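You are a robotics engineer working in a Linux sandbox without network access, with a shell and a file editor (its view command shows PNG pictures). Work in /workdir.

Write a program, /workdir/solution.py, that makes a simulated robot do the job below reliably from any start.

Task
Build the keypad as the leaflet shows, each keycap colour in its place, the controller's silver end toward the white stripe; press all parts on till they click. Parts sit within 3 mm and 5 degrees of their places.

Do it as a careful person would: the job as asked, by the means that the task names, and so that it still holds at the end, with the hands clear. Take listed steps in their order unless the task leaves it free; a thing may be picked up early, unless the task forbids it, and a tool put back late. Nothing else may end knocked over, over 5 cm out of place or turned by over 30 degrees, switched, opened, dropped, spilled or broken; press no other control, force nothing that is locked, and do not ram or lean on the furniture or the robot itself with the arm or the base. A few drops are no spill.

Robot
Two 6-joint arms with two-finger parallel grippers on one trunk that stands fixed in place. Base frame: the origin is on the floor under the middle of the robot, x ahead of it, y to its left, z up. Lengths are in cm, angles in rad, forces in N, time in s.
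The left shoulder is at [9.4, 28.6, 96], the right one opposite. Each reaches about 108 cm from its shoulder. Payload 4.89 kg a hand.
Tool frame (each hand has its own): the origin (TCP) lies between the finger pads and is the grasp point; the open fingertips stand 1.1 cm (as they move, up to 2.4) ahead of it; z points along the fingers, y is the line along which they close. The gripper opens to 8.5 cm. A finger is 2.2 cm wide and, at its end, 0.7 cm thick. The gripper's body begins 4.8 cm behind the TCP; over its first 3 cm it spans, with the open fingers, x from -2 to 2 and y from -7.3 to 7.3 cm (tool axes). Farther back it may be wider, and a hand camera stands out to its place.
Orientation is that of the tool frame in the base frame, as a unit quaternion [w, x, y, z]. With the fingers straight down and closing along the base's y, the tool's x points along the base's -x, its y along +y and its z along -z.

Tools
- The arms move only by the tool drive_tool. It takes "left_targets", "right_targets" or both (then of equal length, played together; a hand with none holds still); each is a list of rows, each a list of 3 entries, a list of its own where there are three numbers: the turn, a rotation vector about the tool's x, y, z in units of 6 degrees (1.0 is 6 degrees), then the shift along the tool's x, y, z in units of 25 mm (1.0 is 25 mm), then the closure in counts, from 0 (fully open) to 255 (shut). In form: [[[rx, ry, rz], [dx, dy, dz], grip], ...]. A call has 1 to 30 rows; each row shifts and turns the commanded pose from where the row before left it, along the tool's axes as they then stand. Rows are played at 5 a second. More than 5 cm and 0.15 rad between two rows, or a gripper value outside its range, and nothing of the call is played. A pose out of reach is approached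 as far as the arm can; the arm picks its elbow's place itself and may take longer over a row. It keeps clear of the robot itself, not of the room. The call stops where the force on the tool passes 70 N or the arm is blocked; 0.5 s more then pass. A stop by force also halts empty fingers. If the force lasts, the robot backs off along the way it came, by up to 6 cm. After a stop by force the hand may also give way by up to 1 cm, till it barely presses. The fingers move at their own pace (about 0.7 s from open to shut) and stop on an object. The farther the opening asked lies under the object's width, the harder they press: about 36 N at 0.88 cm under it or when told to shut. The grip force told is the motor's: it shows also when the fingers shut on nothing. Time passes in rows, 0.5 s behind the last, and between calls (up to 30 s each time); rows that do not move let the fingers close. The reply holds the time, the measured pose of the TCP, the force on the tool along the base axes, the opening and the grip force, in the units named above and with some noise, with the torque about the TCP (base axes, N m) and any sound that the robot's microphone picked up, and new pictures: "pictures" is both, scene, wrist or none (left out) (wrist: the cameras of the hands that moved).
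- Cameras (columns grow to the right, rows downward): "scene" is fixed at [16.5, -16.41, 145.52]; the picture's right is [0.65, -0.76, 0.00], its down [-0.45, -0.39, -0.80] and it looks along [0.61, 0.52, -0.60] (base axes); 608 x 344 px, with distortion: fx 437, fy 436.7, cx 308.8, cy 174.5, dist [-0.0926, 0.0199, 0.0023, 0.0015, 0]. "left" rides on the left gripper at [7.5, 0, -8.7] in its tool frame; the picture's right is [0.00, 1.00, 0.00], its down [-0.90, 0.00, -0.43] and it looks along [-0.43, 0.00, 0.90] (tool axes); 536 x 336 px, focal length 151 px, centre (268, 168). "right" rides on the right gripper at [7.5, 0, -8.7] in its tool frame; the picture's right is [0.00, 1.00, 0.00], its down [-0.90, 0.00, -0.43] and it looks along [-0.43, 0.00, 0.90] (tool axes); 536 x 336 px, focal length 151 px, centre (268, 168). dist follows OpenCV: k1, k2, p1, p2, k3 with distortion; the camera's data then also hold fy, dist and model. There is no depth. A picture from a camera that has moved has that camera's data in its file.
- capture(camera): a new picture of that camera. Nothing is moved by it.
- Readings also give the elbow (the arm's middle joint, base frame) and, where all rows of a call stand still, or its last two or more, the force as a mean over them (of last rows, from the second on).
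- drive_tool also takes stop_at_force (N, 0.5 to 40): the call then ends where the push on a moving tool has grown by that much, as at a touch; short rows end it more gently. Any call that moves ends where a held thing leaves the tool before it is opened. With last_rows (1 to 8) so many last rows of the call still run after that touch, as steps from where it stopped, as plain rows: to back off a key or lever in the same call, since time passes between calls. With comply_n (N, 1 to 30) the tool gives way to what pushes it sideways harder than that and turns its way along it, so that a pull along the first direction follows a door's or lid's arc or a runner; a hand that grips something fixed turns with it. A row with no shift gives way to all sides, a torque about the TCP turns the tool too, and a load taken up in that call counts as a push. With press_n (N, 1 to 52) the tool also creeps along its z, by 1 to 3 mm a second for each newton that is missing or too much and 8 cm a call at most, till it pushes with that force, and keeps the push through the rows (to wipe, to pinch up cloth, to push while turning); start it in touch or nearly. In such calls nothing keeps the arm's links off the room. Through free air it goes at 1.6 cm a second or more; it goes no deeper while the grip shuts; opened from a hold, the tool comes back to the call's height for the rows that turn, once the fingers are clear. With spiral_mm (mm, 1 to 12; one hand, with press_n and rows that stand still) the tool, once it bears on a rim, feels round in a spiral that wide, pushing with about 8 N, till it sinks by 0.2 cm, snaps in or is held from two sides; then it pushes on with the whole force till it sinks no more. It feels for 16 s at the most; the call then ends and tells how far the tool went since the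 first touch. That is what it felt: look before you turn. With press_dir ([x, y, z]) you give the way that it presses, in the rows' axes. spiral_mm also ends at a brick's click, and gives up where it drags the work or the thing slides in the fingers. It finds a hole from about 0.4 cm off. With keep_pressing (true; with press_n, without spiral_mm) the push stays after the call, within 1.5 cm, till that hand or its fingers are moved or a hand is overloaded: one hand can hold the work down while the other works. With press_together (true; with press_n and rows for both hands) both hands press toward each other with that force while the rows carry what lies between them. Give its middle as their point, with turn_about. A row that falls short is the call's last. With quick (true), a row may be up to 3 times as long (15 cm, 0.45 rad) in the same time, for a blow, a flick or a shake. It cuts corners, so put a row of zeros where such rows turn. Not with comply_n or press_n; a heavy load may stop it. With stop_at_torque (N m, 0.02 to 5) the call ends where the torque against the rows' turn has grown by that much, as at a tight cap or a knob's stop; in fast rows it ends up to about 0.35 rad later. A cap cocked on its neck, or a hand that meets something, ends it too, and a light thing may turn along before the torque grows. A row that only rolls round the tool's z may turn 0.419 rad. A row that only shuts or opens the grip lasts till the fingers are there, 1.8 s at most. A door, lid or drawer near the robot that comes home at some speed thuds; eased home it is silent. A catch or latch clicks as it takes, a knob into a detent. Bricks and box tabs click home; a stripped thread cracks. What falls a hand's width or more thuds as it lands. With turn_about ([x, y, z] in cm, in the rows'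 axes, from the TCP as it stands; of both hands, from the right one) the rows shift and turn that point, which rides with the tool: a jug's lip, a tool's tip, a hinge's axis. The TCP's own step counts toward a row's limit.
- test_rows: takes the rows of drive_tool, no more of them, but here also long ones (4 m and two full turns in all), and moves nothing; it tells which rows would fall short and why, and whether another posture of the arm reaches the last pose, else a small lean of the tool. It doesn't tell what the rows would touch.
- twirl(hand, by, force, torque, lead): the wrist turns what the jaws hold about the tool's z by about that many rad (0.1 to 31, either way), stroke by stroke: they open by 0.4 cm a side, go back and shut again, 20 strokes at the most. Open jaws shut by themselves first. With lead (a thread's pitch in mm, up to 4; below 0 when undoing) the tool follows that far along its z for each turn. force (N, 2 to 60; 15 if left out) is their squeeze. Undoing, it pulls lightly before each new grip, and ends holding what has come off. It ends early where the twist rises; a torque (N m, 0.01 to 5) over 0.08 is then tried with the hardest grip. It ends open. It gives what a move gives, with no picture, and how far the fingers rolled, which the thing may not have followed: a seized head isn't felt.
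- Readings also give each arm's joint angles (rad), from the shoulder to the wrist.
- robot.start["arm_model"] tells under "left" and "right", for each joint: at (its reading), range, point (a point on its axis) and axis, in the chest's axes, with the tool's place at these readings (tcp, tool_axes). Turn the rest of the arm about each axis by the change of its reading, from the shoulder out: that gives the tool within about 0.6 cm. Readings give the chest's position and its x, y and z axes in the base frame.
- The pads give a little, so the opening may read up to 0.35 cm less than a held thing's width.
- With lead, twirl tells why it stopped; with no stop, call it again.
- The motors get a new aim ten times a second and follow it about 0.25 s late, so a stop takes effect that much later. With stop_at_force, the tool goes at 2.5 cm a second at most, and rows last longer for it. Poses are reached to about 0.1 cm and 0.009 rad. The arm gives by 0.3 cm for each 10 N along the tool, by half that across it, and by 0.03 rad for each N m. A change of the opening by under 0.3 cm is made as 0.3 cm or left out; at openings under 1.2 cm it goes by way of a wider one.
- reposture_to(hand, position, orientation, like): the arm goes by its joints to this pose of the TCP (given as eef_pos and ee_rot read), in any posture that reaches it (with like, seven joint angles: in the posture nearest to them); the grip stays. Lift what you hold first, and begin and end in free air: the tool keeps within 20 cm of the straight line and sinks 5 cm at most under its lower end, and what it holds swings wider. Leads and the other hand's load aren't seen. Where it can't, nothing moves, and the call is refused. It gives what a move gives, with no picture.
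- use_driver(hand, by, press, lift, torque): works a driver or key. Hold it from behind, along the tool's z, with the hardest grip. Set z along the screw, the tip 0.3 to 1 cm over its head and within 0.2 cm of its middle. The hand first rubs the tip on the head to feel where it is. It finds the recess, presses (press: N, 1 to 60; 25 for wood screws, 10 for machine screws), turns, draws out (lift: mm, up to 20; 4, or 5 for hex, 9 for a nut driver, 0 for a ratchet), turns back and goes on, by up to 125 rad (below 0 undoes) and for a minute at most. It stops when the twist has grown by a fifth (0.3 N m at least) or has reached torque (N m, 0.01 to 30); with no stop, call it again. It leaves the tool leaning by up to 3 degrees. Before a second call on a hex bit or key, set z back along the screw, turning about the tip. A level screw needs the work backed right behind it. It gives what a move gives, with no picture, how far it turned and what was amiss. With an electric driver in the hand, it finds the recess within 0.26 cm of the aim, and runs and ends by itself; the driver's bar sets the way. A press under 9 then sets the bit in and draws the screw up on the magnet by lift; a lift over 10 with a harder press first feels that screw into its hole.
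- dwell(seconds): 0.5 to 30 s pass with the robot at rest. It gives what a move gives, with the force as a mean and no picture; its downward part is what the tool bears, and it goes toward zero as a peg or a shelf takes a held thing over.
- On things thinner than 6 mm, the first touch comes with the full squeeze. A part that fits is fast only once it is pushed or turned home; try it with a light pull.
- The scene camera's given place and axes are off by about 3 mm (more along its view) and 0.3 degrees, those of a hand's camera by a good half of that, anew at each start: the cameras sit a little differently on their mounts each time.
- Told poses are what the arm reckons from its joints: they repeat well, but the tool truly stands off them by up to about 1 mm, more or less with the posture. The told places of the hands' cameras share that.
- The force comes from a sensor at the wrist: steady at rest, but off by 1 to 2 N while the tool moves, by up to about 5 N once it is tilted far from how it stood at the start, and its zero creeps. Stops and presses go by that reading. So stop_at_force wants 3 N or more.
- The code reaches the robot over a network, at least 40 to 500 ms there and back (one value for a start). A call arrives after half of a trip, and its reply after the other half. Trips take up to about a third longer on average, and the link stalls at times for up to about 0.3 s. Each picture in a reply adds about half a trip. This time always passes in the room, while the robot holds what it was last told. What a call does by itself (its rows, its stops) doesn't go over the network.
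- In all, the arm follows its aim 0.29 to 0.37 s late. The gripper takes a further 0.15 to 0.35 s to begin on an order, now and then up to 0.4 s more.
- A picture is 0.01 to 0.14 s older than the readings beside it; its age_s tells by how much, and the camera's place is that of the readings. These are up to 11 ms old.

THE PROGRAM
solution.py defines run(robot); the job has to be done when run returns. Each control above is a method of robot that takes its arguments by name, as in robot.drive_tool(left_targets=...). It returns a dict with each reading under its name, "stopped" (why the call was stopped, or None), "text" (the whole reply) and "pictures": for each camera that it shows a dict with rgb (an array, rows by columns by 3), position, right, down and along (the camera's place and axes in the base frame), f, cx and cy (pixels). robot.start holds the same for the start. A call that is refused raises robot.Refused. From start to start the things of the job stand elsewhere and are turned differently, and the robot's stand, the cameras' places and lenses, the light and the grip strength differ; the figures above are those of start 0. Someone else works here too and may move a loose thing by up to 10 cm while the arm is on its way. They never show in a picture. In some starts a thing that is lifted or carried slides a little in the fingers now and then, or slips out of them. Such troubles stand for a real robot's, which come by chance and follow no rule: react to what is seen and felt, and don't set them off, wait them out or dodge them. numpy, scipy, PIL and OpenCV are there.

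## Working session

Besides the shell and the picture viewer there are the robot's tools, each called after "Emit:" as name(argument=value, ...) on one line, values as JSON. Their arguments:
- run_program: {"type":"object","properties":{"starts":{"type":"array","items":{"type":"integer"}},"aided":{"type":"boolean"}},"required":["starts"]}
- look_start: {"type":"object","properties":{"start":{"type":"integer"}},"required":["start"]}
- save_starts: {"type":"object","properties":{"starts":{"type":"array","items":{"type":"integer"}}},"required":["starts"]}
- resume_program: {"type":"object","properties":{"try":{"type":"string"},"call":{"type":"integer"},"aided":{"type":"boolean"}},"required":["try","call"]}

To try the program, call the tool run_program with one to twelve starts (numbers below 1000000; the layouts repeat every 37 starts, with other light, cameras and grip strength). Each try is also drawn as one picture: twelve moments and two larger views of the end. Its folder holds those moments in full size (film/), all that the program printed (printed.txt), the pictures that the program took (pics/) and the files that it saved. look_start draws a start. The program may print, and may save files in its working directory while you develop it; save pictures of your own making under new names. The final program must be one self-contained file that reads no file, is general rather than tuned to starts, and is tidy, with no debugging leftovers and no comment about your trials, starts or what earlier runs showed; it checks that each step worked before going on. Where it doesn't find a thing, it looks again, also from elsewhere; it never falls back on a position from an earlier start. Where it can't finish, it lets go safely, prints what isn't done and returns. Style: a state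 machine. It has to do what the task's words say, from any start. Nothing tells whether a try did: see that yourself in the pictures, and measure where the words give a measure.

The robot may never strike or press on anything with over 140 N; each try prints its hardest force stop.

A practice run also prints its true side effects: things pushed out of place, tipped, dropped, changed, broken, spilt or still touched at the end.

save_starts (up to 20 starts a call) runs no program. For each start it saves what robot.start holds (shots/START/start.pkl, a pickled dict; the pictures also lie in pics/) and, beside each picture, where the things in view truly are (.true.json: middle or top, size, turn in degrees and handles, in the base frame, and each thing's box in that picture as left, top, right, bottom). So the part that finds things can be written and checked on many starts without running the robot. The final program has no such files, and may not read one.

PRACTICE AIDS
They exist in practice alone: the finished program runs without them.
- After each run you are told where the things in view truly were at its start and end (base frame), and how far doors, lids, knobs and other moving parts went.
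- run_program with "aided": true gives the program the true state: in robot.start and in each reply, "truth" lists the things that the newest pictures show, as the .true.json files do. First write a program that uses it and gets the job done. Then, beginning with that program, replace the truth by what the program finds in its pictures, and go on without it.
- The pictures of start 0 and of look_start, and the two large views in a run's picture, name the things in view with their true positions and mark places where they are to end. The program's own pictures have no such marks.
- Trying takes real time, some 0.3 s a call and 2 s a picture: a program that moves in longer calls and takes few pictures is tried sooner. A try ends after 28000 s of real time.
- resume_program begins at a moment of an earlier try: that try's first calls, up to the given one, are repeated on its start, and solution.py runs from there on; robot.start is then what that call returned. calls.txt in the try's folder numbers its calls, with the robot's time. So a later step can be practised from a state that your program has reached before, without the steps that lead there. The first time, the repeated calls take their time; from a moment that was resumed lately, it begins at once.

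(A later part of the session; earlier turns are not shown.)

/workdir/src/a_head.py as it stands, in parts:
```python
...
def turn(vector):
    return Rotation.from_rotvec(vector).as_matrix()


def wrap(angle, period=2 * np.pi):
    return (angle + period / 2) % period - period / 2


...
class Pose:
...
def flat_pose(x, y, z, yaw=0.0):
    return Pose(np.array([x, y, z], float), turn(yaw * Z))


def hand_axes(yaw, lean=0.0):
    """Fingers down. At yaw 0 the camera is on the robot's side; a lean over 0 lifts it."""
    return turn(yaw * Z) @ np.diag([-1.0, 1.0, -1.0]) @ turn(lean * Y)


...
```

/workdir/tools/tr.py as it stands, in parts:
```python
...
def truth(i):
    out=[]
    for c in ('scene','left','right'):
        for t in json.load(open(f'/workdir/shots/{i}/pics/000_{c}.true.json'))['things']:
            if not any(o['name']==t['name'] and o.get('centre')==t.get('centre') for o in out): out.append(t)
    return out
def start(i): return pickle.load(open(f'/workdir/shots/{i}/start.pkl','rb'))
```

```bash
cd /workdir && cat src/c_view.py src/d_case.py && cat tools/base.py tools/lib.py tools/t1.py tools/tr.py
```

```text
# ------------------------------------------------------------------- pictures

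CAMERA_MOUNT = Pose(np.array([7.5, 0.0, -8.7]), turn(-0.445 * Y) @ turn(QUARTER * Z))
TIP = 2.42
WOOD_MARGIN = 0.14


def chroma(rgb):
    logs = np.log(np.maximum(rgb, 0) + 6.0)
    return logs[..., ::2] - logs[..., 1:2]


class View:
    """A white-balanced picture from the hand's camera and the place it was taken from."""

    def __init__(self, picture, opening, mount_error):
        rgb = picture["rgb"].astype(np.float32)
        smooth = cv2.GaussianBlur(rgb, (0, 0), 0.8)
        woody = np.linalg.norm(chroma(smooth) - chroma(WOOD), axis=2) < 0.25
        gain = np.ones(3, np.float32)
        if woody.sum() > 2000:
            tint = np.median(smooth[woody] / smooth[woody][:, 1:2], axis=0)
            gain = (WOOD / WOOD[1] / tint).astype(np.float32)
        self.rgb, self.smooth = rgb * gain, smooth * gain
        self.f = picture["f"]
        self.centre = np.array([picture["cx"], picture["cy"]]) - 0.5
        axes = np.array([picture["right"], picture["down"], picture["along"]]).T
        self.told = Pose(np.array(picture["position"], float), Rotation.from_matrix(axes).as_matrix())
        self.tool = self.told @ CAMERA_MOUNT.inverse()
        self.opening = opening
        self.correct(mount_error)

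    def correct(self, mount_error):
        self.camera = self.told @ Pose(mount_error[:3], turn(mount_error[3:]))

    def project(self, points):
        local = (points - self.camera.p) @ self.camera.R
        return self.centre + self.f * local[..., :2] / np.maximum(local[..., 2:], 0.5)

    def on_plane(self, pixels, z):
        flat = (np.asarray(pixels, float) - self.centre) / self.f
        rays = np.concatenate([flat, np.ones_like(flat[..., :1])], axis=-1) @ self.camera.R.T
        return self.camera.p + rays * (z - self.camera.p[2]) / np.minimum(rays[..., 2:], -0.05)

    def sample(self, image, points):
        """The image's values at a two-dimensional array of places; 0 outside of it."""
        pixels = self.project(points).astype(np.float32)
        return cv2.remap(image, pixels[..., 0], pixels[..., 1], cv2.INTER_LINEAR)

    def covered_by(self, bodies, margin=0):
        """Mask of the pixels that these convex bodies, each given by its corners, cover."""
        mask = np.zeros(self.rgb.shape[:2], np.uint8)
        for corners in bodies:
            hull = cv2.convexHull(np.clip(self.project(corners), -2000, 2000).astype(np.float32))
            cv2.fillConvexPoly(mask, np.round(hull * 16).astype(np.int32), 1, shift=4)
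        if margin:
            mask = cv2.dilate(mask, cv2.getStructuringElement(cv2.MORPH_ELLIPSE, (2 * margin + 1,) * 2))
        return mask > 0

    @cached_property
    def own_hand(self):
        gap = self.opening / 2
        bodies = [box_corners((-2.2, 3.4), (-4.0, 4.0), (-7.5, -4.6))]
        for side in (-1, 1):
            pad = box_corners((-1.1, 1.1), (side * gap, side * (gap + 0.75)), (-1.5, TIP))
            back = box_corners((-0.9, 0.9), (side * gap, side * (gap + 1.5)), (-1.5, TIP - 0.7))
            joint = box_corners((-1.9, 1.9), (side * gap, side * (gap + 3.0)), (-3.0, -0.4))
            root = box_corners((-2.0, 2.0), (side * 0.2, side * 7.3), (-7.0, -4.3))
            bodies += [pad, back, np.vstack([joint, root])]
        return self.covered_by([self.tool(body) for body in bodies])

    @cached_property
    def tint(self):
        """How each pixel's chroma differs from the wood's."""
        return (chroma(self.smooth) - chroma(WOOD)).astype(np.float32)

    @cached_property
    def not_wood(self):
        return np.linalg.norm(self.tint, axis=2) > WOOD_MARGIN

    @cached_property
    def brightness(self):
        return self.rgb.mean(axis=2)

    @cached_property
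    def greyness(self):
        """Nought on wood, whether it is lit or in shade."""
        return self.rgb[..., 2] - self.rgb[..., 0] * np.float32(WOOD[2] / WOOD[0])


# ----------------------------------------------------------- finding the case

def rectangle_edges(centre, half, inset, length=1.1):
    """Short pieces of a rectangle's sides, each as (middle, outward normal, half its length)."""
    pieces = []
    for axis, normal in ((0, X), (0, -X), (1, Y), (1, -Y)):
        reach = half[1 - axis] - inset
        count = int(round(2 * reach / length))
        for i in range(count):
            along = (i + 0.5) / count * 2 * reach - reach
            pieces.append((centre + normal * half[axis] + np.cross(Z, normal) * along, normal, reach / count))
    return pieces


def case_edges(view, case, hidden, reach):
    """Finds the case's edges within reach (px) of where its pose puts them.

    Gives for each piece of edge that was seen its middle in the case's frame, its
    pixel and its normal in the picture, and the number of pieces that were looked for.
    """
    eye = case.inverse()(view.camera.p)
    outline = [(middle * (1, 1, (eye - middle) @ normal < 0), normal, half)
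               for middle, normal, half in rectangle_edges(CASE_TOP * Z, CASE_HALF, 0.7)]
    holes = [piece for x, y in HOLES for piece in rectangle_edges(np.array([x, y, CASE_TOP]), (HOLE_HALF,) * 2, 0.25)]
    stripe = rectangle_edges(np.array([STRIPE_X, 0, CASE_TOP]), STRIPE_HALF, 0.3)
    steps = np.arange(-reach - 1.5, reach + 1.6, 0.5)
    found, looked_for = [], 0
    for pieces, image, sign in ((outline, view.greyness, -1), (holes, view.brightness, 1), (stripe, view.brightness, -1)):
        middle, normal, half = (np.array(column) for column in zip(*pieces))
        spread = np.cross(Z, normal)[:, None] * (half[:, None] * np.linspace(-0.8, 0.8, 5))[..., None]
        line = view.project(case(middle[:, None] + spread))
        across = (line[:, -1] - line[:, 0]) @ [[0, -1], [1, 0]]
        across /= np.linalg.norm(across, axis=1, keepdims=True) + 1e-9
        outward = view.project(case(middle + 0.1 * normal)) - line[:, 2]
        across *= np.sign((across * outward).sum(axis=1))[:, None]
        grid = (line[:, :, None] + across[:, None, None] * steps[:, None]).astype(np.float32)
        columns, rows = grid[..., 0].reshape(len(pieces), -1), grid[..., 1].reshape(len(pieces), -1)
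        clear = cv2.remap((~hidden).astype(np.uint8), columns, rows, cv2.INTER_NEAREST).reshape(grid.shape[:3])
        profile = cv2.remap(image, columns, rows, cv2.INTER_CUBIC).reshape(grid.shape[:3]).mean(axis=1)
        slope = sign * (profile[:, 4:] + profile[:, 3:-1] - profile[:, 1:-3] - profile[:, :-4]) / 2
        for i in np.flatnonzero(clear[:, :, np.abs(steps) <= 2].all(axis=(1, 2))):
            looked_for += 1
            k = int(np.argmax(slope[i]))
            if 0 < k < slope.shape[1] - 1 and slope[i, k] > 3.5:
                before, peak, after = slope[i, k - 1:k + 2]
                offset = steps[k + 2] + 0.25 * (before - after) / (before - 2 * peak + after - 1e-9)
                found.append(np.r_[middle[i], line[i, 2] + across[i] * offset, across[i]])
    return np.reshape(found, (-1, 7)), looked_for


def edge_misfit(view, case, edges):
    return ((view.project(case(edges[:, :3])) - edges[:, 3:5]) * edges[:, 5:]).sum(axis=1)


def refine_case(view, case, hidden, reaches=(5, 3, 2)):
    """Fits the case's pose to its edges. Gives the pose and the share of edges that agree."""
    share, z = 0.0, case.p[2]
    for reach in reaches:
        edges, looked_for = case_edges(view, case, hidden, reach)
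        if len(edges) < 10:
            return case, 0.0
        fit = least_squares(lambda v: edge_misfit(view, flat_pose(v[0], v[1], z, v[2]), edges),
                            [*case.p[:2], case.yaw], loss="cauchy", f_scale=0.15 * reach)
        case = flat_pose(fit.x[0], fit.x[1], z, fit.x[2])
        agree = np.abs(fit.fun) < 0.8
        sideways = np.abs(edges[agree, 5:] @ np.linalg.svd(edges[agree, 5:])[2][-1]) if agree.sum() > 2 else []
        share = agree.sum() / looked_for if np.sum(np.square(sideways)) > 2.5 else 0.0
    return case, share


def search_case(view, table_z, hidden):
    """Looks for the case anywhere in the view; None if it isn't there."""
    scale, size = 3.0, 55
    xs, ys = (np.arange(low, high, 1 / scale) for low, high in BENCH)
    grid = np.stack([*np.meshgrid(xs, ys), np.full((len(ys), len(xs)), table_z + CASE_TOP)], axis=-1)
    bluish = np.where(hidden, 0.0, np.where(view.tint[..., 0] > -0.6, np.clip(view.tint[..., 1] / 0.25 - 1, -1, 1), -1))
    top_view = view.sample(bluish.astype(np.float32), grid)
    local = np.stack([*np.meshgrid(*[(np.arange(size) - size // 2) / scale] * 2), np.zeros((size, size))], axis=-1)
    guesses = []
    for yaw in np.arange(0, np.pi, np.pi / 30):
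        beyond = (np.abs(local @ turn(yaw * Z))[..., :2] - CASE_HALF).max(axis=2)
        pattern = np.select([beyond < 0, beyond < 1.2], [1.0, -2.0]).astype(np.float32)
        _, score, _, (column, row) = cv2.minMaxLoc(cv2.filter2D(top_view, -1, pattern, borderType=cv2.BORDER_CONSTANT))
        guesses.append((score, xs[column], ys[row], yaw))
    fits = [refine_case(view, flat_pose(x, y, table_z, yaw + flip), hidden, (4, 3, 2, 2))
            for _, x, y, yaw in sorted(guesses)[-4:] for flip in (0, np.pi)]
    case, share = max(fits, key=lambda fit: fit[1])
    return case if share > CASE_AGREEMENT else None


def calibrate(views, case):
    """Fits the camera's mounting error and the case's pose to views of the case from several sides.

    Gives the error, the pose, and the share of edges that agree in the worst view.
    """
    error, z, spread = np.zeros(6), case.p[2], np.repeat([0.25, 0.005], 3)
    for reach in (7, 4, 2, 2):
        for view in views:
            view.correct(error)
        seen = [case_edges(view, case, view.own_hand, reach) for view in views]

        def misfits(values):
            for view in views:
                view.correct(values[:6])
            pose = flat_pose(values[6], values[7], z, values[8])
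            return [edge_misfit(view, pose, edges) for view, (edges, _) in zip(views, seen)]

        fit = least_squares(lambda v: np.concatenate(misfits(v) + [0.3 * v[:6] / spread]),
                            np.r_[error, case.p[:2], case.yaw], loss="soft_l1", f_scale=0.15 * reach, x_scale="jac")
        error, case = fit.x[:6], flat_pose(fit.x[6], fit.x[7], z, fit.x[8])
    shares = [(np.abs(misfit) < 0.8).sum() / max(count, 20) for misfit, (_, count) in zip(misfits(fit.x), seen)]
    return error, case, min(shares)
import numpy as np, pickle, os, time
from scipy.spatial.transform import Rotation as Rot
def quat_R(q): return Rot.from_quat([q[1],q[2],q[3],q[0]]).as_matrix()
def down(yaw=0.0,tilt=0.0):
    R=np.diag([-1.,1,-1])
    return Rot.from_euler('z',yaw).as_matrix()@R@Rot.from_euler('y',tilt).as_matrix()
class X:
    def __init__(s,robot,hand='left'):
        s.r=robot; s.last=robot.start; s.h=hand; s.g={'left':0,'right':0}; s.log=[]
    def pose(s,h=None):
        h=h or s.h
        return np.array(s.last[h+'_eef_pos'],float),quat_R(s.last[h+'_ee_rot'])
    def rows(s,p0,R0,p1,R1,step=4.5,g=0):
        rv=Rot.from_matrix(R0.T@R1).as_rotvec()
        n=max(1,int(np.ceil(max(np.linalg.norm(p1-p0)/step,np.linalg.norm(rv)/0.14))))
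        out=[];R=R0
        for i in range(n):
            out.append([list(map(float,rv/n/np.radians(6))),list(map(float,R.T@(p1-p0)/n/2.5)),int(g)])
            R=R@Rot.from_rotvec(rv/n).as_matrix()
        return out
    def drive(s,rows,h=None,**k):
        h=h or s.h
        while rows:
            s.last=s.r.drive_tool(**{h+'_targets':rows[:30]},**k); rows=rows[30:]
        return s.last
    def go(s,p,R=None,h=None,step=4.5,g=None,hold=0,**k):
        h=h or s.h
        if g is not None: s.g[h]=g
        p0,R0=s.pose(h); R=R0 if R is None else R
        rows=s.rows(p0,R0,np.array(p,float),R,step,s.g[h])+[[[0,0,0],[0,0,0],int(s.g[h])]]*hold
        r=s.drive(rows,h,**k)
        p1,R1=s.pose(h)
        print('go',np.round(p,2),'err',np.round(p1-p,3),np.round(Rot.from_matrix(R1@R.T).as_rotvec(),4),r['stopped'],'t',r['clock'],'F',r[h+'_contact_force'],'w',r[h+'_width'],r[h+'_finger_force'])
        return r
    def snap(s,name,cam=None):
        cam=cam or s.h
        r=s.r.capture(camera=cam)
        d=dict(r['pictures'][cam]); d['name']=name; d['cam']=cam
        d['read']={k:v for k,v in (r if s.h+'_eef_pos' in r else s.last).items() if k not in('pictures','text')}
        s.log.append(d); return d
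    def save(s,f='log.pkl'): pickle.dump(s.log,open(f,'wb'))
import glob,types,sys,pickle
sys.path.insert(0,'/workdir/tools')
def load():
    m=types.ModuleType('S'); sys.modules['S']=m
    exec(compile(''.join(open(f).read() for f in sorted(glob.glob('/workdir/src/*.py'))),'S','exec'),m.__dict__); return m
S=load()
def views(path,err=None):
    import numpy as np
    return {d['name']:S.View(d,d['read']['left_width'],np.zeros(6) if err is None else err) for d in pickle.load(open(path,'rb')) if d['cam']=='left'}
from lib import *; from tr import *; import numpy as np,time,cv2
np.set_printoptions(precision=3,suppress=True,linewidth=160)
cal={};RES={}
for i in [0,1,2,3,4,5,6,7,8,9,10,36]:
    V=views(f'runs/007_start{i}/log.pkl'); t=[t for t in truth(i) if 'case' in t['name']][0]
    t0=time.time(); s=''
    for n in ['high','sv1','sv4','cal1']:
        c=S.search_case(V[n],74,V[n].own_hand); s+=' none' if c is None else f' {c.p[:2]-t["centre"][:2]} {np.degrees(S.wrap(c.yaw-np.radians(t["yaw"]))):.1f}'
    e,c,sh=S.calibrate([V[f'cal{k}'] for k in range(3)],c); cal[i]=(e,c.p,c.yaw)
    print(i,s,f'{time.time()-t0:.1f}s'); print('    ',e[:3],np.degrees(e[3:]),c.p[:2]-t['centre'][:2],np.degrees(S.wrap(c.yaw-np.radians(t["yaw"]))).round(2),round(sh,2),[ (S.refine_case(V[f'cal{k}'],c,V[f'cal{k}'].own_hand)[0].p-c.p)[:2] for k in range(3)])
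    for k in range(3):
        v=V[f'cal{k}']; ed,_=S.case_edges(v,c,v.own_hand,2); w=c.inverse()(v.on_plane(ed[:,3:5],74+ed[:,2:3]))
        for a,b in zip(ed,w):
            ax=abs(a[0]),abs(a[1])
            if abs(ax[0]-6.8)<.01: RES.setdefault(('outx',a[2]),[]).append(abs(b[0]))
            elif abs(ax[1]-5.4)<.01: RES.setdefault(('outy',a[2]),[]).append(abs(b[1]))
            elif ax[0]>6: RES.setdefault(('stripe',round(a[0],2)),[]).append(b[0])
            elif abs(ax[1]-3.8)<.01: RES.setdefault(('hx',round(ax[0],2)),[]).append(abs(b[0]))
            else: RES.setdefault(('hy',round(ax[1],2)),[]).append(abs(b[1]))
for k in sorted(RES): print(k,len(RES[k]),np.median(RES[k]).round(3),np.std(RES[k]).round(3))
pickle.dump(cal,open('v/cal.pkl','wb'))
import json,pickle,numpy as np,collections
def truth(i):
    out=[]
    for c in ('scene','left','right'):
        for t in json.load(open(f'/workdir/shots/{i}/pics/000_{c}.true.json'))['things']:
            if not any(o['name']==t['name'] and o.get('centre')==t.get('centre') for o in out): out.append(t)
    return out
def start(i): return pickle.load(open(f'/workdir/shots/{i}/start.pkl','rb'))
```

View /workdir/start0/pics/000_scene.png

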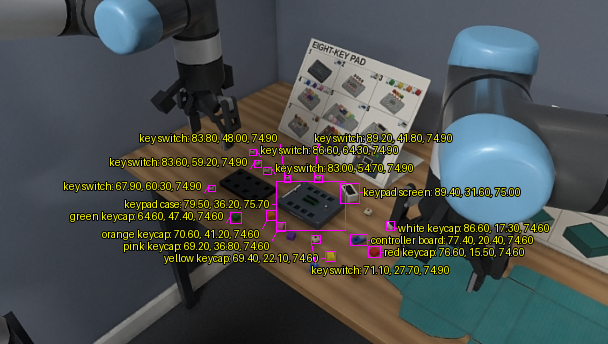

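```bash
cd /workdir && cat solution.py && python -c "
import sys; sys.path.insert(0,'tools')
from tr import *
for t in truth(0): print({k:v for k,v in t.items() if k!='box'})
"; ls v runs
```

```text
import numpy as np, pickle, os, time
from scipy.spatial.transform import Rotation as Rot
def quat_R(q): return Rot.from_quat([q[1],q[2],q[3],q[0]]).as_matrix()
def down(yaw=0.0,tilt=0.0):
    R=np.diag([-1.,1,-1])
    return Rot.from_euler('z',yaw).as_matrix()@R@Rot.from_euler('y',tilt).as_matrix()
class X:
    def __init__(s,robot,hand='left'):
        s.r=robot; s.last=robot.start; s.h=hand; s.g={'left':0,'right':0}; s.log=[]
    def pose(s,h=None):
        h=h or s.h
        return np.array(s.last[h+'_eef_pos'],float),quat_R(s.last[h+'_ee_rot'])
    def rows(s,p0,R0,p1,R1,step=4.5,g=0):
        rv=Rot.from_matrix(R0.T@R1).as_rotvec()
        n=max(1,int(np.ceil(max(np.linalg.norm(p1-p0)/step,np.linalg.norm(rv)/0.14))))
        out=[];R=R0
        for i in range(n):
            out.append([list(map(float,rv/n/np.radians(6))),list(map(float,R.T@(p1-p0)/n/2.5)),int(g)])
            R=R@Rot.from_rotvec(rv/n).as_matrix()
        return out
    def drive(s,rows,h=None,**k):
        h=h or s.h
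        while rows:
            s.last=s.r.drive_tool(**{h+'_targets':rows[:30]},**k); rows=rows[30:]
        return s.last
    def go(s,p,R=None,h=None,step=4.5,g=None,hold=0,**k):
        h=h or s.h
        if g is not None: s.g[h]=g
        p0,R0=s.pose(h); R=R0 if R is None else R
        rows=s.rows(p0,R0,np.array(p,float),R,step,s.g[h])+[[[0,0,0],[0,0,0],int(s.g[h])]]*hold
        r=s.drive(rows,h,**k)
        p1,R1=s.pose(h)
        print('go',np.round(p,2),'err',np.round(p1-p,3),np.round(Rot.from_matrix(R1@R.T).as_rotvec(),4),r['stopped'],'t',r['clock'],'F',r[h+'_contact_force'],'w',r[h+'_width'],r[h+'_finger_force'])
        return r
    def snap(s,name,cam=None):
        cam=cam or s.h
        r=s.r.capture(camera=cam)
        d=dict(r['pictures'][cam]); d['name']=name; d['cam']=cam
        d['read']={k:v for k,v in (r if s.h+'_eef_pos' in r else s.last).items() if k not in('pictures','text')}
        s.log.append(d); return d
    def save(s,f='log.pkl'): pickle.dump(s.log,open(f,'wb'))
def run(robot):
    x=X(robot)
    T=robot.start['truth']
    x.go([70,42,102],down(),g=255); x.snap('high')
    for i,(a,b) in enumerate([(74,64),(74,42),(74,20),(89,22),(90,42),(89,62)]):
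        x.go([a,b,89],down()); x.snap(f'sv{i}')
    c=[t for t in T if t['name']=='keypad case'][0]['centre']
    x.go([c[0],c[1],89],down())
    for i,yaw in enumerate([-1.5,0,1.5]):
        R=down(yaw); d=Rot.from_euler('z',yaw).apply([1,0,0])
        x.go(np.array([c[0],c[1],82])+3*d*(c[0]<88 or i!=1),R); x.snap(f'cal{i}')
    x.go([c[0],c[1],85],down(),g=160)
    seen=set()
    for t in T:
        k=t['name'] if 'cap' not in t['name'] else 'cap'
        if t['tilt']: k='lying'
        p=t['centre']
        if k in seen or 'case' in k or p[0]>92 or np.hypot(p[0]-6,p[1]-42)>91: continue
        seen.add(k)
        yaw=np.radians((t['yaw']+45)%90-45)
        x.go([p[0],p[1],84],down(yaw)); x.go([p[0],p[1],80.5],down(yaw)); x.snap('near '+k); x.go([p[0],p[1],84],down(yaw))
    x.save()
{'name': 'keypad case', 'centre': [79.5, 36.2, 75.7], 'size': [13.6, 10.8, 3.4], 'yaw': -90.0, 'tilt': 0, 'foot_top_z': [74.0, 77.4]}
{'name': 'controller board', 'centre': [77.4, 20.4, 74.6], 'size': [3.4, 1.9, 1.2], 'yaw': 158.0, 'tilt': 0, 'foot_top_z': [74.0, 75.2]}
{'name': 'keypad screen', 'centre': [89.4, 31.6, 75.0], 'size': [4.8, 3.0, 1.9], 'yaw': 60.0, 'tilt': 0, 'foot_top_z': [74.0, 75.9]}
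{'name': 'key switch', 'centre': [86.6, 64.3, 74.9], 'size': [1.6, 1.6, 1.8], 'yaw': 115.0, 'tilt': 0, 'foot_top_z': [74.0, 75.8]}
{'name': 'red keycap', 'centre': [76.6, 15.5, 74.6], 'size': [1.8, 1.8, 1.2], 'yaw': -104.0, 'tilt': 0, 'foot_top_z': [74.0, 75.2]}
{'name': 'key switch', 'centre': [67.9, 60.3, 74.9], 'size': [1.6, 1.6, 1.8], 'yaw': 37.0, 'tilt': 0, 'foot_top_z': [74.0, 75.8]}
{'name': 'orange keycap', 'centre': [70.6, 41.2, 74.6], 'size': [1.8, 1.8, 1.2], 'yaw': -26.0, 'tilt': 0, 'foot_top_z': [74.0, 75.2]}
{'name': 'key switch', 'centre': [83.0, 54.7, 74.9], 'size': [1.6, 1.6, 1.8], 'yaw': -157.0, 'tilt': 0, 'foot_top_z': [74.0, 75.8]}
{'name': 'yellow keycap', 'centre': [69.4, 22.1, 74.6], 'size': [1.8, 1.8, 1.2], 'yaw': 139.0, 'tilt': 0, 'foot_top_z': [74.0, 75.2]}
{'name': 'key switch', 'centre': [89.2, 41.8, 74.9], 'size': [1.6, 1.6, 1.8], 'yaw': 96.0, 'tilt': 0, 'foot_top_z': [74.0, 75.8]}
{'name': 'green keycap', 'centre': [64.6, 47.4, 74.6], 'size': [1.8, 1.8, 1.2], 'yaw': -3.0, 'tilt': 0, 'foot_top_z': [74.0, 75.2]}
{'name': 'key switch', 'centre': [83.6, 59.2, 74.9], 'size': [1.6, 1.6, 1.8], 'yaw': 4.0, 'tilt': 0, 'foot_top_z': [74.0, 75.8]}
{'name': 'white keycap', 'centre': [86.6, 17.3, 74.6], 'size': [1.8, 1.8, 1.2], 'yaw': 176.0, 'tilt': 0, 'foot_top_z': [74.0, 75.2]}
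{'name': 'key switch', 'centre': [83.8, 48.0, 74.9], 'size': [1.6, 1.6, 1.8], 'yaw': -54.0, 'tilt': 0, 'foot_top_z': [74.0, 75.8]}
{'name': 'pink keycap', 'centre': [69.2, 36.8, 74.6], 'size': [1.8, 1.8, 1.2], 'yaw': 26.0, 'tilt': 0, 'foot_top_z': [74.0, 75.2]}
{'name': 'key switch', 'centre': [71.1, 27.7, 74.9], 'size': [1.6, 1.6, 1.8], 'yaw': 162.0, 'tilt': 0, 'foot_top_z': [74.0, 75.8]}
runs:
003_start6
004_start0
005_start0
006_start0
007_start0
007_start1
007_start10
007_start2
007_start3
007_start36
007_start4
007_start5
007_start6
007_start7
007_start8
007_start9

v:
a.png
b.png
c.png
sheet0.png
sheet12.png
sheet24.png
```

```bash
cd /workdir && cat > src/f_arm.py <<'EOF'


# -------------------------------------------------------------------- the arm

ROW_TURN, ROW_SHIFT = np.radians(6), 2.5


def counts(opening):
    return int(np.clip(round((8.52 - opening) / 0.0333), 0, 255))


class Arm:
    """Moves the left hand through poses given in the base frame."""

    def __init__(self, robot):
        self.robot = robot
        self.reading = robot.start
        self.aim = self.pose
        self.grip = counts(self.opening)

    @property
    def pose(self):
        w, *xyz = self.reading["left_ee_rot"]
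        return Pose(np.array(self.reading["left_eef_pos"], float), Rotation.from_quat([*xyz, w]).as_matrix())

    @property
    def opening(self):
        return self.reading["left_width"]

    def rows_to(self, start, end, step):
        spin = Rotation.from_matrix(start.R.T @ end.R).as_rotvec()
        count = int(np.ceil(max(np.linalg.norm(end.p - start.p) / step, np.linalg.norm(spin) / 0.14, 1)))
        return [[(spin / count / ROW_TURN).tolist(),
                 ((end.p - start.p) @ start.R @ turn(spin * i / count) / count / ROW_SHIFT).tolist(), self.grip]
                for i in range(count)]

    def rest(self, count):
        return [[[0, 0, 0], [0, 0, 0], self.grip]] * count

    def play(self, rows, **options):
        for i in range(0, len(rows), 30):
            self.reading = self.robot.drive_tool(left_targets=rows[i:i + 30], **options)
            if self.reading["stopped"]:
                break
        return self.reading["stopped"]

    def move(self, *poses, step=4.5, settle=1, **options):
        """Goes through the poses on straight lines. Gives why it stopped short, if it did."""
        rows = [row for a, b in zip((self.aim, *poses), poses) for row in self.rows_to(a, b, step)]
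        stopped = self.play(rows + self.rest(settle), **options)
        goal, now = poses[-1], self.pose
        lag = Rotation.from_matrix(goal.R.T @ now.R).as_rotvec()
        share = 1.0 if stopped or np.linalg.norm(now.p - goal.p) > 0.4 else 0.3
        self.aim = Pose(goal.p + share * (now.p - goal.p), goal.R @ turn(share * lag))
        return stopped

    def set_opening(self, opening):
        self.grip = counts(opening)
        self.play(self.rest(1))

    def press(self, force, rows, **options):
        stopped = self.play(self.rest(rows), press_n=force, **options)
        self.aim = self.pose
        return stopped
EOF
cat > tools/mk.py <<'EOF'
"""mk.py test.py [src files prefixes]: builds solution.py from src + test script"""
import sys,glob
src=''.join(open(f).read() for f in sorted(glob.glob('/workdir/src/*.py')))
if len(sys.argv)>1: src+='\n\n'+open(sys.argv[1]).read()
open('/workdir/solution.py','w').write(src)
EOF
mkdir -p exp && cat > exp/common.py <<'EOF'
import pickle
np.set_printoptions(precision=3,suppress=True,linewidth=200)
LOG=[]
def snap(arm,name):
    r=arm.robot.capture(camera='left'); d=dict(r['pictures']['left']); d['name']=name; d['cam']='left'
    d['read']={k:v for k,v in arm.reading.items() if k not in('pictures','text')}; d['truth']=r.get('truth'); LOG.append(d); return d
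def say(arm,tag,full=False):
    r=arm.reading
    print(tag,arm.pose.p,'F',r['left_contact_force'],'w',r['left_width'],r['left_finger_force'],'t',r['clock'],r['stopped'],[l for l in r['text'].split('\n') if 'sound' in l.lower() or 'click' in l.lower()])
    if full: print(r['text']); print([k for k in r])
def save(): pickle.dump(LOG,open('log.pkl','wb'))
def near(d,name,p):
    ts=[t for t in (d['truth'] or []) if t['name']==name]
    if not ts: return None
    t=min(ts,key=lambda t:np.hypot(t['centre'][0]-p[0],t['centre'][1]-p[1])); return t['centre'],t['yaw'],t['tilt']
EOF
cat > exp/e1.py <<'EOF'
def run(robot):
    arm=Arm(robot); T=robot.start['truth']
    ct=[t for t in T if t['name']=='keypad case'][0]
    case=flat_pose(*ct['centre'][:2],74,np.radians(ct['yaw']))
    sw=[t for t in T if t['name']=='key switch']
    gy=wrap(case.yaw,np.pi)
    arm.grip=counts(3.2)
    trials=[(0.95,(0,0),0),(0.95,(0.1,0),0),(0.95,(0,0.2),0),(0.75,(0,0),0)]
    for k,(t,(h,off,sp)) in enumerate(zip(sw,trials)):
        yaw=wrap(np.radians(t['yaw']),QUARTER); p=np.array([*t['centre'][:2],74+h+TIP]); R=hand_axes(yaw)
        arm.move(Pose(p+6*Z,R)); arm.move(Pose(p,R),step=2); arm.set_opening(0); say(arm,'grip')
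        arm.move(Pose(p+6*Z,R),step=3)
        q=case([HOLES[k][0]+off[0],HOLES[k][1]+off[1],2.0-0.8+h+TIP]); R=hand_axes(gy)
        arm.move(Pose(q+5*Z,R),Pose(q+1.1*Z,R)); arm.move(Pose(q+1.0*Z,R)); d=snap(arm,f'hover{k}'); say(arm,f'hover {q}'); print('  ',near(d,'key switch',q))
        arm.move(Pose(q-0.3*Z,R),step=0.2,stop_at_force=4); say(arm,'touch',k==0)
        arm.press(25,10); say(arm,'press',k==0); d=snap(arm,f'pressed{k}'); print('  ',near(d,'key switch',q))
        arm.set_opening(2.8); say(arm,'open'); arm.move(Pose(q+5*Z,R)); d=snap(arm,f'after{k}'); print('  ',near(d,'key switch',q))
        arm.grip=counts(3.2)
    save()
EOF
cat exp/common.py exp/e1.py > /tmp/t.py && python tools/mk.py /tmp/t.py
```

```text
(no output)
```

Emit:
run_program(starts=[0], aided=true)

```text
start 0: the program ran to its end; ended at 92 s after 52 calls; force stops 0; side effects: none; picture: runs/008_start0/film.png
truly, at the start (base frame, cm): keypad case middle [79.5, 36.2, 75.7], turned -90.0 degrees; controller board middle [77.4, 20.4, 74.6], turned 158.0 degrees; keypad screen middle [89.4, 31.6, 75.0], turned 60.0 degrees; key switch middle [86.6, 64.3, 74.9], turned 115.0 degrees; red keycap middle [76.6, 15.5, 74.6], turned -104.0 degrees; key switch middle [67.9, 60.3, 74.9], turned 37.0 degrees; orange keycap middle [70.6, 41.2, 74.6], turned -26.0 degrees; key switch middle [83.0, 54.7, 74.9], turned -157.0 degrees; yellow keycap middle [69.4, 22.1, 74.6], turned 139.0 degrees; key switch middle [89.2, 41.8, 74.9], turned 96.0 degrees; green keycap middle [64.6, 47.4, 74.6], turned -3.0 degrees; key switch middle [83.6, 59.2, 74.9], turned 4.0 degrees; white keycap middle [86.6, 17.3, 74.6], turned 176.0 degrees; key switch middle [83.8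, 48.0, 74.9], turned -54.0 degrees; pink keycap middle [69.2, 36.8, 74.6], turned 26.0 degrees; key switch middle [71.1, 27.7, 74.9], turned 162.0 degrees
truly, at the end (base frame, cm): keypad case middle [79.5, 36.2, 75.7], turned -90.0 degrees; controller board middle [77.4, 20.4, 74.6], turned 158.0 degrees; keypad screen middle [89.4, 31.6, 75.0], turned 60.0 degrees; key switch middle [83.4, 39.5, 76.1], turned 0.0 degrees; red keycap middle [76.6, 15.5, 74.6], turned -104.0 degrees; key switch middle [83.3, 37.3, 76.1], turned -89.0 degrees; orange keycap middle [70.6, 41.2, 74.6], turned -26.0 degrees; key switch middle [83.3, 35.1, 76.1], turned 90.0 degrees; yellow keycap middle [69.4, 22.1, 74.6], turned 139.0 degrees; key switch middle [83.3, 32.9, 76.2], turned 0.0 degrees; green keycap middle [64.6, 47.4, 74.6], turned -3.0 degrees; key switch middle [83.6, 59.2, 74.9], turned 4.0 degrees; white keycap middle [86.6, 17.3, 74.6], turned 176.0 degrees; key switch middle [83.8, 48.0, 74.9], turned -54.0 degrees; pink keycap middle [69.2, 36.8, 74.6], turned 26.0 degrees; key switch middle [71.1, 27.7, 74.9], turned 162.0 degrees
'clock', 'left_eef_pos', 'left_ee_rot', 'left_contact_force', 'left_mean force', 'left_ft_torque', 'left_width', 'left_finger_force', 'left_joint angles', 'left_elbow', 'right_eef_pos', 'right_ee_rot', 'right_contact_force', 'right_mean force', 'right_ft_torque', 'right_width', 'right_finger_force', 'right_joint angles', 'right_elbow', "left joints allow a turn about the tool's z of", 'chest position', 'chest axes', 'heard', 'truth', 'pictures']
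   ([83.3, 39.5, 76.1], 0.0, 0)
open [83.34 39.5  78.53] F [-0.4, -0.6, 0.2] w 2.76 0.2 t 20.8 None []
   ([83.3, 39.5, 76.1], 0.0, 0)
grip [67.89 60.27 77.4 ] F [-0.1, -0.1, 0.3] w 1.41 35.7 t 29.9 None []
hover [83.3  37.2  78.57] [83.34 37.21 79.47] F [-0.6, -0.4, -0.4] w 1.41 36.1 t 37.0 None []
   ([83.3, 37.2, 77.0], -89.0, 1)
touch [83.33 37.28 78.8 ] F [-0.3, -0.5, 0.2] w 1.41 35.6 t 39.1 stopped in row 6 (left hand): the force on the tool changed by as much as was asked; the commanded pose now lies on the row's line, as far along as the tool got []
press [83.33 37.27 78.58] F [-6.6, 1.3, 24.9] w 1.41 35.7 t 42.0 None []
   ([83.3, 37.3, 76.1], -90.0, 1)
open [83.33 37.28 78.57] F [-0.5, -0.5, 0.0] w 2.76 0.0 t 44.4 None []
   ([83.3, 37.3, 76.1], -89.0, 0)
grip [82.96 54.68 77.39] F [0.0, -0.2, 0.5] w 1.41 36.0 t 53.5 None []
hover [83.5  35.1  78.57] [83.46 35.1  79.49] F [-0.1, -0.6, 1.2] w 1.41 35.3 t 60.5 None []
   ([83.5, 35.1, 77.1], 90.0, 1)
touch [83.46 35.07 79.03] F [-1.4, -0.4, 0.8] w 1.41 36.0 t 62.6 stopped in row 6 (left hand): the force on the tool changed by as much as was asked; the commanded pose now lies on the row's line, as far along as the tool got []
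press [83.38 35.1  78.53] F [-12.4, 0.2, 24.0] w 1.41 35.7 t 65.4 None []
   ([83.4, 35.1, 76.1], 90.0, 0)
open [83.38 35.1  78.52] F [-1.0, -0.7, -0.3] w 2.76 0.0 t 67.9 None []
   ([83.4, 35.1, 76.1], 90.0, 0)
grip [89.19 41.81 77.15] F [-0.5, -0.2, 0.2] w 1.47 35.7 t 76.2 None []
hover [83.3  32.9  78.37] [83.27 32.91 79.38] F [-1.1, -0.3, -0.4] w 1.47 35.8 t 82.7 None []
   ([83.2, 32.9, 77.2], 0.0, 5)
touch [83.36 32.93 78.64] F [1.5, -0.7, -0.6] w 1.47 35.3 t 84.8 stopped in row 6 (left hand): the force on the tool changed by as much as was asked; the commanded pose now lies on the row's line, as far along as the tool got []
press [83.37 32.9  78.41] F [-4.7, 1.5, 25.3] w 1.47 35.5 t 87.7 None []
   ([83.3, 32.9, 76.2], 0.0, 6)
open [83.37 32.9  78.39] F [-0.8, -1.0, -0.1] w 2.76 0.0 t 90.3 None []
   ([83.3, 32.9, 76.2], 0.0, 0)
```

```bash
cd /workdir && head -c 4500 runs/008_start0/printed.txt; cat runs/008_start0/calls.txt | head -20
```

```text
grip [86.58 64.38 77.36] F [-0.5, 0.3, 0.5] w 1.41 36.0 t 6.0 None []
hover [83.3  39.5  78.57] [83.38 39.52 79.47] F [-1.1, -0.6, 0.1] w 1.41 35.8 t 13.0 None []
   ([83.4, 39.6, 77.1], 0.0, 0)
touch [83.35 39.51 78.69] F [-0.6, -0.3, 0.8] w 1.41 35.8 t 15.3 stopped in row 7 (left hand): the force on the tool changed by as much as was asked; the commanded pose now lies on the row's line, as far along as the tool got []
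clock: 15.3
left_eef_pos: [83.35, 39.51, 78.69]
left_ee_rot: [-0.003, 0.707, 0.707, -0.001]
left_contact_force: [-0.6, -0.3, 0.8]
left_ft_torque: [0.03, -0.1, 0.03]
left_width: 1.41
left_finger_force: 35.8
left_joint angles: [-0.141, 0.88, 0.0, 1.232, 2.108, 1.573, -1.712]
left_elbow: [38.52, 45.9, 123.11]
right_eef_pos: [55.79, -5.19, 103.26]
right_ee_rot: [0.0, 0.001, 1.0, 0.0]
right_contact_force: [-0.1, -0.1, 0.1]
right_ft_torque: [0.01, -0.02, -0.02]
right_width: 8.52
right_finger_force: 0.1
right_joint angles: [0.419, 0.295, 0.0, 1.513, 1.806, 1.571, 0.419]
right_elbow: [17.0, -36.32, 136.7]
left joints allow a turn about the tool's z of: [1.222, -4.712]
chest position: [-0.01, 0.01, 96.0]
chest axes: [[1.0, 0.0, 0.0], [0.0, 1.0, 0.0], [0.0, 0.0, 1.0]]
stopped in row 7 (left hand): the force on the tool changed by as much as was asked; the commanded pose now lies on the row's line, as far along as the tool got
['stopped', 'text', 'clock', 'left_eef_pos', 'left_ee_rot', 'left_contact_force', 'left_ft_torque', 'left_width', 'left_finger_force', 'left_joint angles', 'left_elbow', 'right_eef_pos', 'right_ee_rot', 'right_contact_force', 'right_ft_torque', 'right_width', 'right_finger_force', 'right_joint angles', 'right_elbow', "left joints allow a turn about the tool's z of", 'chest position', 'chest axes', 'stopped in row 7 (left hand)', 'truth', 'pictures']
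press [83.35 39.5  78.53] F [-8.5, -1.1, 25.7] w 1.41 35.9 t 18.1 None []
clock: 18.1
left_eef_pos: [83.35, 39.5, 78.53]
left_ee_rot: [-0.002, 0.707, 0.707, 0.001]
left_contact_force: [-8.5, -1.1, 25.7]
left_mean force: [-7.13, -1.02, 21.17]
left_ft_torque: [0.13, 0.11, 0.04]
left_width: 1.41
left_finger_force: 35.9
left_joint angles: [-0.14, 0.883, 0.0, 1.234, 2.115, 1.576, -1.71]
left_elbow: [38.59, 45.91, 123.01]
right_eef_pos: [55.72, -5.21, 103.33]
right_ee_rot: [0.0, 0.001, 1.0, 0.0]
right_contact_force: [-0.3, -0.1, -0.3]
right_mean force: [-0.31, -0.03, -0.24]
right_ft_torque: [0.0, -0.05, -0.01]
right_width: 8.52
right_finger_force: 0.1
right_joint angles: [0.419, 0.295, 0.0, 1.513, 1.806, 1.571, 0.419]
right_elbow: [17.0, -36.32, 136.7]
left joints allow a turn about the tool's z of: [1.222, -4.712]
chest position: [-0.07, -0.03, 96.01]
chest axes: [[1.0, 0.0, 0.0009], [0.0, 1.0, 0.0004], [-0.0009, -0.0004, 1.0]]
heard: snap
['stopped', 'text', 'clock', 'left_eef_pos', 'left_ee_rot', 'left_contact_force', 'left_mean force', 'left_ft_torque', 'left_width', 'left_finger_force', 'left_joint angles', 'left_elbow', 'right_eef_pos', 'right_ee_rot', 'right_contact_force', 'right_mean force', 'right_ft_torque', 'right_width', 'right_finger_force', 'right_joint angles', 'right_elbow', "left joints allow a turn about the tool's z of", 'chest position', 'chest axes', 'heard', 'truth', 'pictures']
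   ([83.3, 39.5, 76.1], 0.0, 0)
open [83.34 39.5  78.53] F [-0.4, -0.6, 0.2] w 2.76 0.2 t 20.8 None []
   ([83.3, 39.5, 76.1], 0.0, 0)
grip [67.89 60.27 77.4 ] F [-0.1, -0.1, 0.3] w 1.41 35.7 t 29.9 None []
hover [83.3  37.2  78.57] [83.34 37.21 79.47] F [-0.6, -0.4, -0.4] w 1.41 36.1 t 37.0 None []
   ([83.3, 37.2, 77.0], -89.0, 1)
touch [83.33 37.28 78.8 ] F [-0.3, -0.5, 0.2] w 1.41 35.6 t 39.1 stopped in row 6 (left hand): the force on the tool changed by as much as was asked; the commanded pose now lies on the row's line, as far along as the tool got []
press [83.33 37.27 78.58] F [-6.6, 1.3, 24.9] w 1.41 35.7 t 42.0 None []
   ([83.3, 37.3, 76.1], -90.0, 1)
open [83.33 37.28 78.57] F [-0.5, -0.5, 0.0] w 2.76 0.0 t 44.4 None []
   ([83.3, 37.3, 76.1], -89.0, 0)
grip [82.96 54.68 77.39] F [0.0, -0.2, 0.5] w 1.41 36.0 t 53.5 None []
hover [83.5  35.1  78.57] [83.46 35.1  79.49] F [-0.1, -0.6, 1.2] w 1.41 35.3 t 60.5 None []
   ([83.5, 35.1, 77.1], 90.0, 1)
touch [83.46 35.07 79.03] F [-1.4, -0.4, 0.8] w 1.41 36.0 t 62.6 stopped in row 6 (left hand): the force on the tool changed by as much as was asked; the commanded pose now lies on the row's line, as far along as the tool got []
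press [83.38 35.1  78.53] F [-12.4, 0.2, 24.0] w 1.41 35.7 t 65.4 None 1 3.0 s drive_tool
2 4.6 s drive_tool
3 6.0 s drive_tool
4 7.6 s drive_tool
5 11.8 s drive_tool
6 13.0 s drive_tool
7 13.2 s capture
8 15.3 s drive_tool
9 18.1 s drive_tool
10 18.3 s capture
11 20.8 s drive_tool
12 22.2 s drive_tool
13 22.4 s capture
14 26.7 s drive_tool
15 28.3 s drive_tool
16 29.9 s drive_tool
17 31.4 s drive_tool
18 35.8 s drive_tool
19 37.0 s drive_tool
20 37.2 s capture
```

```bash
cd /workdir && sed -i "s/\[l for l in r\['text'\].split.*\])/r.get('heard'))/; s/,r\['stopped'\],/,(r['stopped'] or '')[:22],/" exp/common.py && grep -n "print(tag" exp/common.py && cat > exp/e2.py <<'EOF'
def run(robot):
    arm=Arm(robot); T=robot.start['truth']
    ct=[t for t in T if t['name']=='keypad case'][0]
    case=flat_pose(*ct['centre'][:2],74,np.radians(ct['yaw']))
    sw=[t for t in T if t['name']=='key switch']; caps=[t for t in T if 'cap' in t['name']]
    gy=wrap(case.yaw,np.pi)
    def do(t,h,yaw,gy,xy,z,w,tag,hover=1.0):
        arm.grip=counts(w+1.6)
        p=np.array([*t['centre'][:2],74+h+TIP]); R=hand_axes(yaw)
        arm.move(Pose(p+6*Z,R)); arm.move(Pose(p,R),step=2); arm.set_opening(0); say(arm,tag+' grip')
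        arm.move(Pose(p+6*Z,R),step=3)
        q=case([*xy,z+h+TIP]); R=hand_axes(gy)
        arm.move(Pose(q+5*Z,R),Pose(q+(hover+.1)*Z,R)); arm.move(Pose(q+hover*Z,R)); d=snap(arm,f'hover{tag}'); say(arm,f' hover {q}'); print('  ',near(d,t['name'],q))
        arm.move(Pose(q-1.0*Z,R),step=0.2,stop_at_force=4); say(arm,' touch')
        arm.press(25,10); say(arm,' press'); 
        arm.set_opening(w+0.9);  arm.move(Pose(q+5*Z,R)); d=snap(arm,f'after{tag}'); print('  ',near(d,t['name'],q))
    for k,t in enumerate(sw[:4]):
        do(t,0.95,wrap(np.radians(t['yaw']),QUARTER),gy,HOLES[k],1.2,1.5,f'sw{k}')
    for k,(t,off) in enumerate(zip(caps,[(0,0),(0.1,0),(0,0.15),(0,-0.22)])):
        do(t,0.3,wrap(np.radians(t['yaw']),QUARTER),gy,np.add(HOLES[k],off),2.7,1.8,f'cap{k}')
    t=[t for t in T if 'contr' in t['name']][0]; y=np.radians(t['yaw']); yaw=wrap(y,np.pi)
    do(t,0.5,yaw,wrap(yaw+case.yaw-y),(0,0),2.3,1.9,'ctl')
    t=[t for t in T if 'screen' in t['name']][0]; y=np.radians(t['yaw'])+QUARTER; yaw=wrap(y,np.pi)
    do(t,0.7,yaw,wrap(case.yaw+QUARTER,np.pi),(0,0),2.0,4.8,'scr',2.0)
    save()
EOF
cat exp/common.py exp/e2.py > /tmp/t.py && python tools/mk.py /tmp/t.py
```

```text
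9:    print(tag,arm.pose.p,'F',r['left_contact_force'],'w',r['left_width'],r['left_finger_force'],'t',r['clock'],(r['stopped'] or '')[:22],r.get('heard'))
```

Emit:
run_program(starts=[0], aided=true)

```text
start 0: the program ran to its end; ended at 219 s after 120 calls; force stops 0; side effects: none; picture: runs/009_start0/film.png
truly, at the start (base frame, cm): keypad case middle [79.5, 36.2, 75.7], turned -90.0 degrees; controller board middle [77.4, 20.4, 74.6], turned 158.0 degrees; keypad screen middle [89.4, 31.6, 75.0], turned 60.0 degrees; key switch middle [86.6, 64.3, 74.9], turned 115.0 degrees; red keycap middle [76.6, 15.5, 74.6], turned -104.0 degrees; key switch middle [67.9, 60.3, 74.9], turned 37.0 degrees; orange keycap middle [70.6, 41.2, 74.6], turned -26.0 degrees; key switch middle [83.0, 54.7, 74.9], turned -157.0 degrees; yellow keycap middle [69.4, 22.1, 74.6], turned 139.0 degrees; key switch middle [89.2, 41.8, 74.9], turned 96.0 degrees; green keycap middle [64.6, 47.4, 74.6], turned -3.0 degrees; key switch middle [83.6, 59.2, 74.9], turned 4.0 degrees; white keycap middle [86.6, 17.3, 74.6], turned 176.0 degrees; key switch middle [83.8, 48.0, 74.9], turned -54.0 degrees; pink keycap middle [69.2, 36.8, 74.6], turned 26.0 degrees; key switch middle [71.1, 27.7, 74.9], turned 162.0 degrees
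truly, at the end (base frame, cm): keypad case middle [79.5, 36.2, 75.7], turned -91.0 degrees; keypad screen middle [79.5, 36.2, 77.0], turned 90.0 degrees; red keycap middle [83.3, 39.4, 77.3], turned 180.0 degrees; orange keycap middle [83.3, 37.2, 77.3], turned -91.0 degrees; yellow keycap middle [83.3, 35.0, 77.3], turned 89.0 degrees; green keycap middle [83.2, 32.9, 77.4], turned -90.0 degrees; key switch middle [83.6, 59.2, 74.9], turned 4.0 degrees; white keycap middle [86.6, 17.3, 74.6], turned 176.0 degrees; key switch middle [83.8, 48.0, 74.9], turned -54.0 degrees; pink keycap middle [69.2, 36.8, 74.6], turned 26.0 degrees; key switch middle [71.1, 27.7, 74.9], turned 162.0 degrees; purple keycap middle [68.6, 32.8, 74.6], turned 21.0 degrees; key switch middle [86.4, 23.8, 74.9], turned 92.0 degrees; blue keycap middle [64.5, 22.8, 74.6], turned 123.0 degrees; brass knob middle [98.1, 9.7, 74.8], turned -69.0 degrees; brass knob middle [68.9, 15.3, 74.8], turned -137.0 degrees
1 32.94 78.53] F [-7.3, 1.3, 25.3] w 1.41 36.0 t 87.2  snap
   ([83.3, 32.9, 76.1], 0.0, 0)
cap0 grip [76.64 15.48 76.72] F [-1.2, -0.4, 1.5] w 1.8 35.7 t 97.1  None
 hover [83.3  39.5  79.42] [83.27 39.47 80.47] F [-1.3, -0.7, 0.3] w 1.8 35.6 t 103.2  None
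   ([83.3, 39.5, 78.4], -180.0, 0)
 touch [83.33 39.47 79.56] F [-0.6, -0.3, 1.1] w 1.8 36.0 t 105.7 stopped in row 8 (left None
 press [83.36 39.46 79.41] F [-5.4, -2.4, 23.3] w 1.8 35.7 t 108.5  snap
   ([83.3, 39.5, 77.3], -180.0, 0)
cap1 grip [70.55 41.34 76.66] F [-1.1, -0.4, 0.5] w 1.8 36.3 t 118.3  None
 hover [83.3  37.2  79.42] [83.3  37.22 80.37] F [-0.7, -0.3, -0.1] w 1.8 35.4 t 123.9  None
   ([83.3, 37.1, 78.3], -91.0, 0)
 touch [83.33 37.28 79.46] F [-0.2, -0.3, 1.3] w 1.8 35.9 t 126.3 stopped in row 8 (left None
 press [83.34 37.33 79.31] F [-5.7, 1.1, 25.1] w 1.8 35.9 t 129.2  snap
   ([83.3, 37.2, 77.3], -91.0, 0)
cap2 grip [69.34 22.09 76.72] F [-0.3, -0.4, 1.1] w 1.8 36.4 t 138.5  None
 hover [83.45 35.1  79.42] [83.41 35.13 80.4 ] F [-1.2, 0.3, 0.7] w 1.8 36.2 t 144.0  None
   ([83.4, 35.1, 78.3], 90.0, 0)
 touch [83.39 35.14 79.55] F [-1.7, -0.3, 0.7] w 1.8 35.3 t 146.4 stopped in row 7 (left None
 press [83.37 35.12 79.36] F [-12.2, 0.0, 24.1] w 1.8 35.8 t 149.2  snap
   ([83.4, 35.0, 77.3], 90.0, 0)
cap3 grip [64.6  47.37 76.68] F [-0.6, -0.2, 0.6] w 1.8 35.1 t 159.6  None
 hover [83.08 32.9  79.42] [83.03 32.84 80.51] F [-0.9, 0.0, -0.2] w 1.8 35.8 t 165.8  None
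   ([83.0, 32.8, 78.4], -90.0, 0)
 touch [83.1  32.88 79.73] F [-1.6, -0.3, 0.1] w 1.8 35.1 t 168.2 stopped in row 7 (left None
 press [83.11 32.88 79.7 ] F [-9.4, 0.2, 24.5] w 1.8 35.6 t 171.0  None
   ([83.2, 32.9, 77.4], -90.0, 0)
ctl grip [77.46 20.39 76.99] F [-1.0, -0.3, 0.4] w 1.89 35.6 t 180.8  None
 hover [79.5  36.2  79.22] [79.44 36.23 80.29] F [-0.8, 0.0, 0.1] w 1.89 35.8 t 187.4  None
   ([79.4, 36.2, 77.9], -90.0, 1)
 touch [79.48 36.23 79.58] F [0.6, -0.1, 0.6] w 1.89 35.4 t 189.5 stopped in row 6 (left None
 press [79.48 36.24 79.27] F [-8.2, -0.1, 25.1] w 1.89 35.8 t 192.3  snap
   ([79.5, 36.2, 76.8], -90.0, 0)
scr grip [89.36 31.57 77.18] F [-0.2, -1.0, 0.5] w 4.8 35.1 t 204.4  None
 hover [79.5  36.2  79.12] [79.48 36.22 81.1 ] F [-0.4, -0.5, 0.3] w 4.8 35.6 t 209.1  None
   ([79.5, 36.2, 78.9], 90.0, 0)
 touch [79.47 36.19 79.28] F [-0.8, -0.5, 1.1] w 4.8 35.6 t 212.3 stopped in row 12 (lef None
 press [79.42 36.19 79.17] F [-12.5, -0.4, 24.0] w 4.8 35.1 t 215.1  snap
   ([79.5, 36.2, 77.0], 90.0, 0)
```

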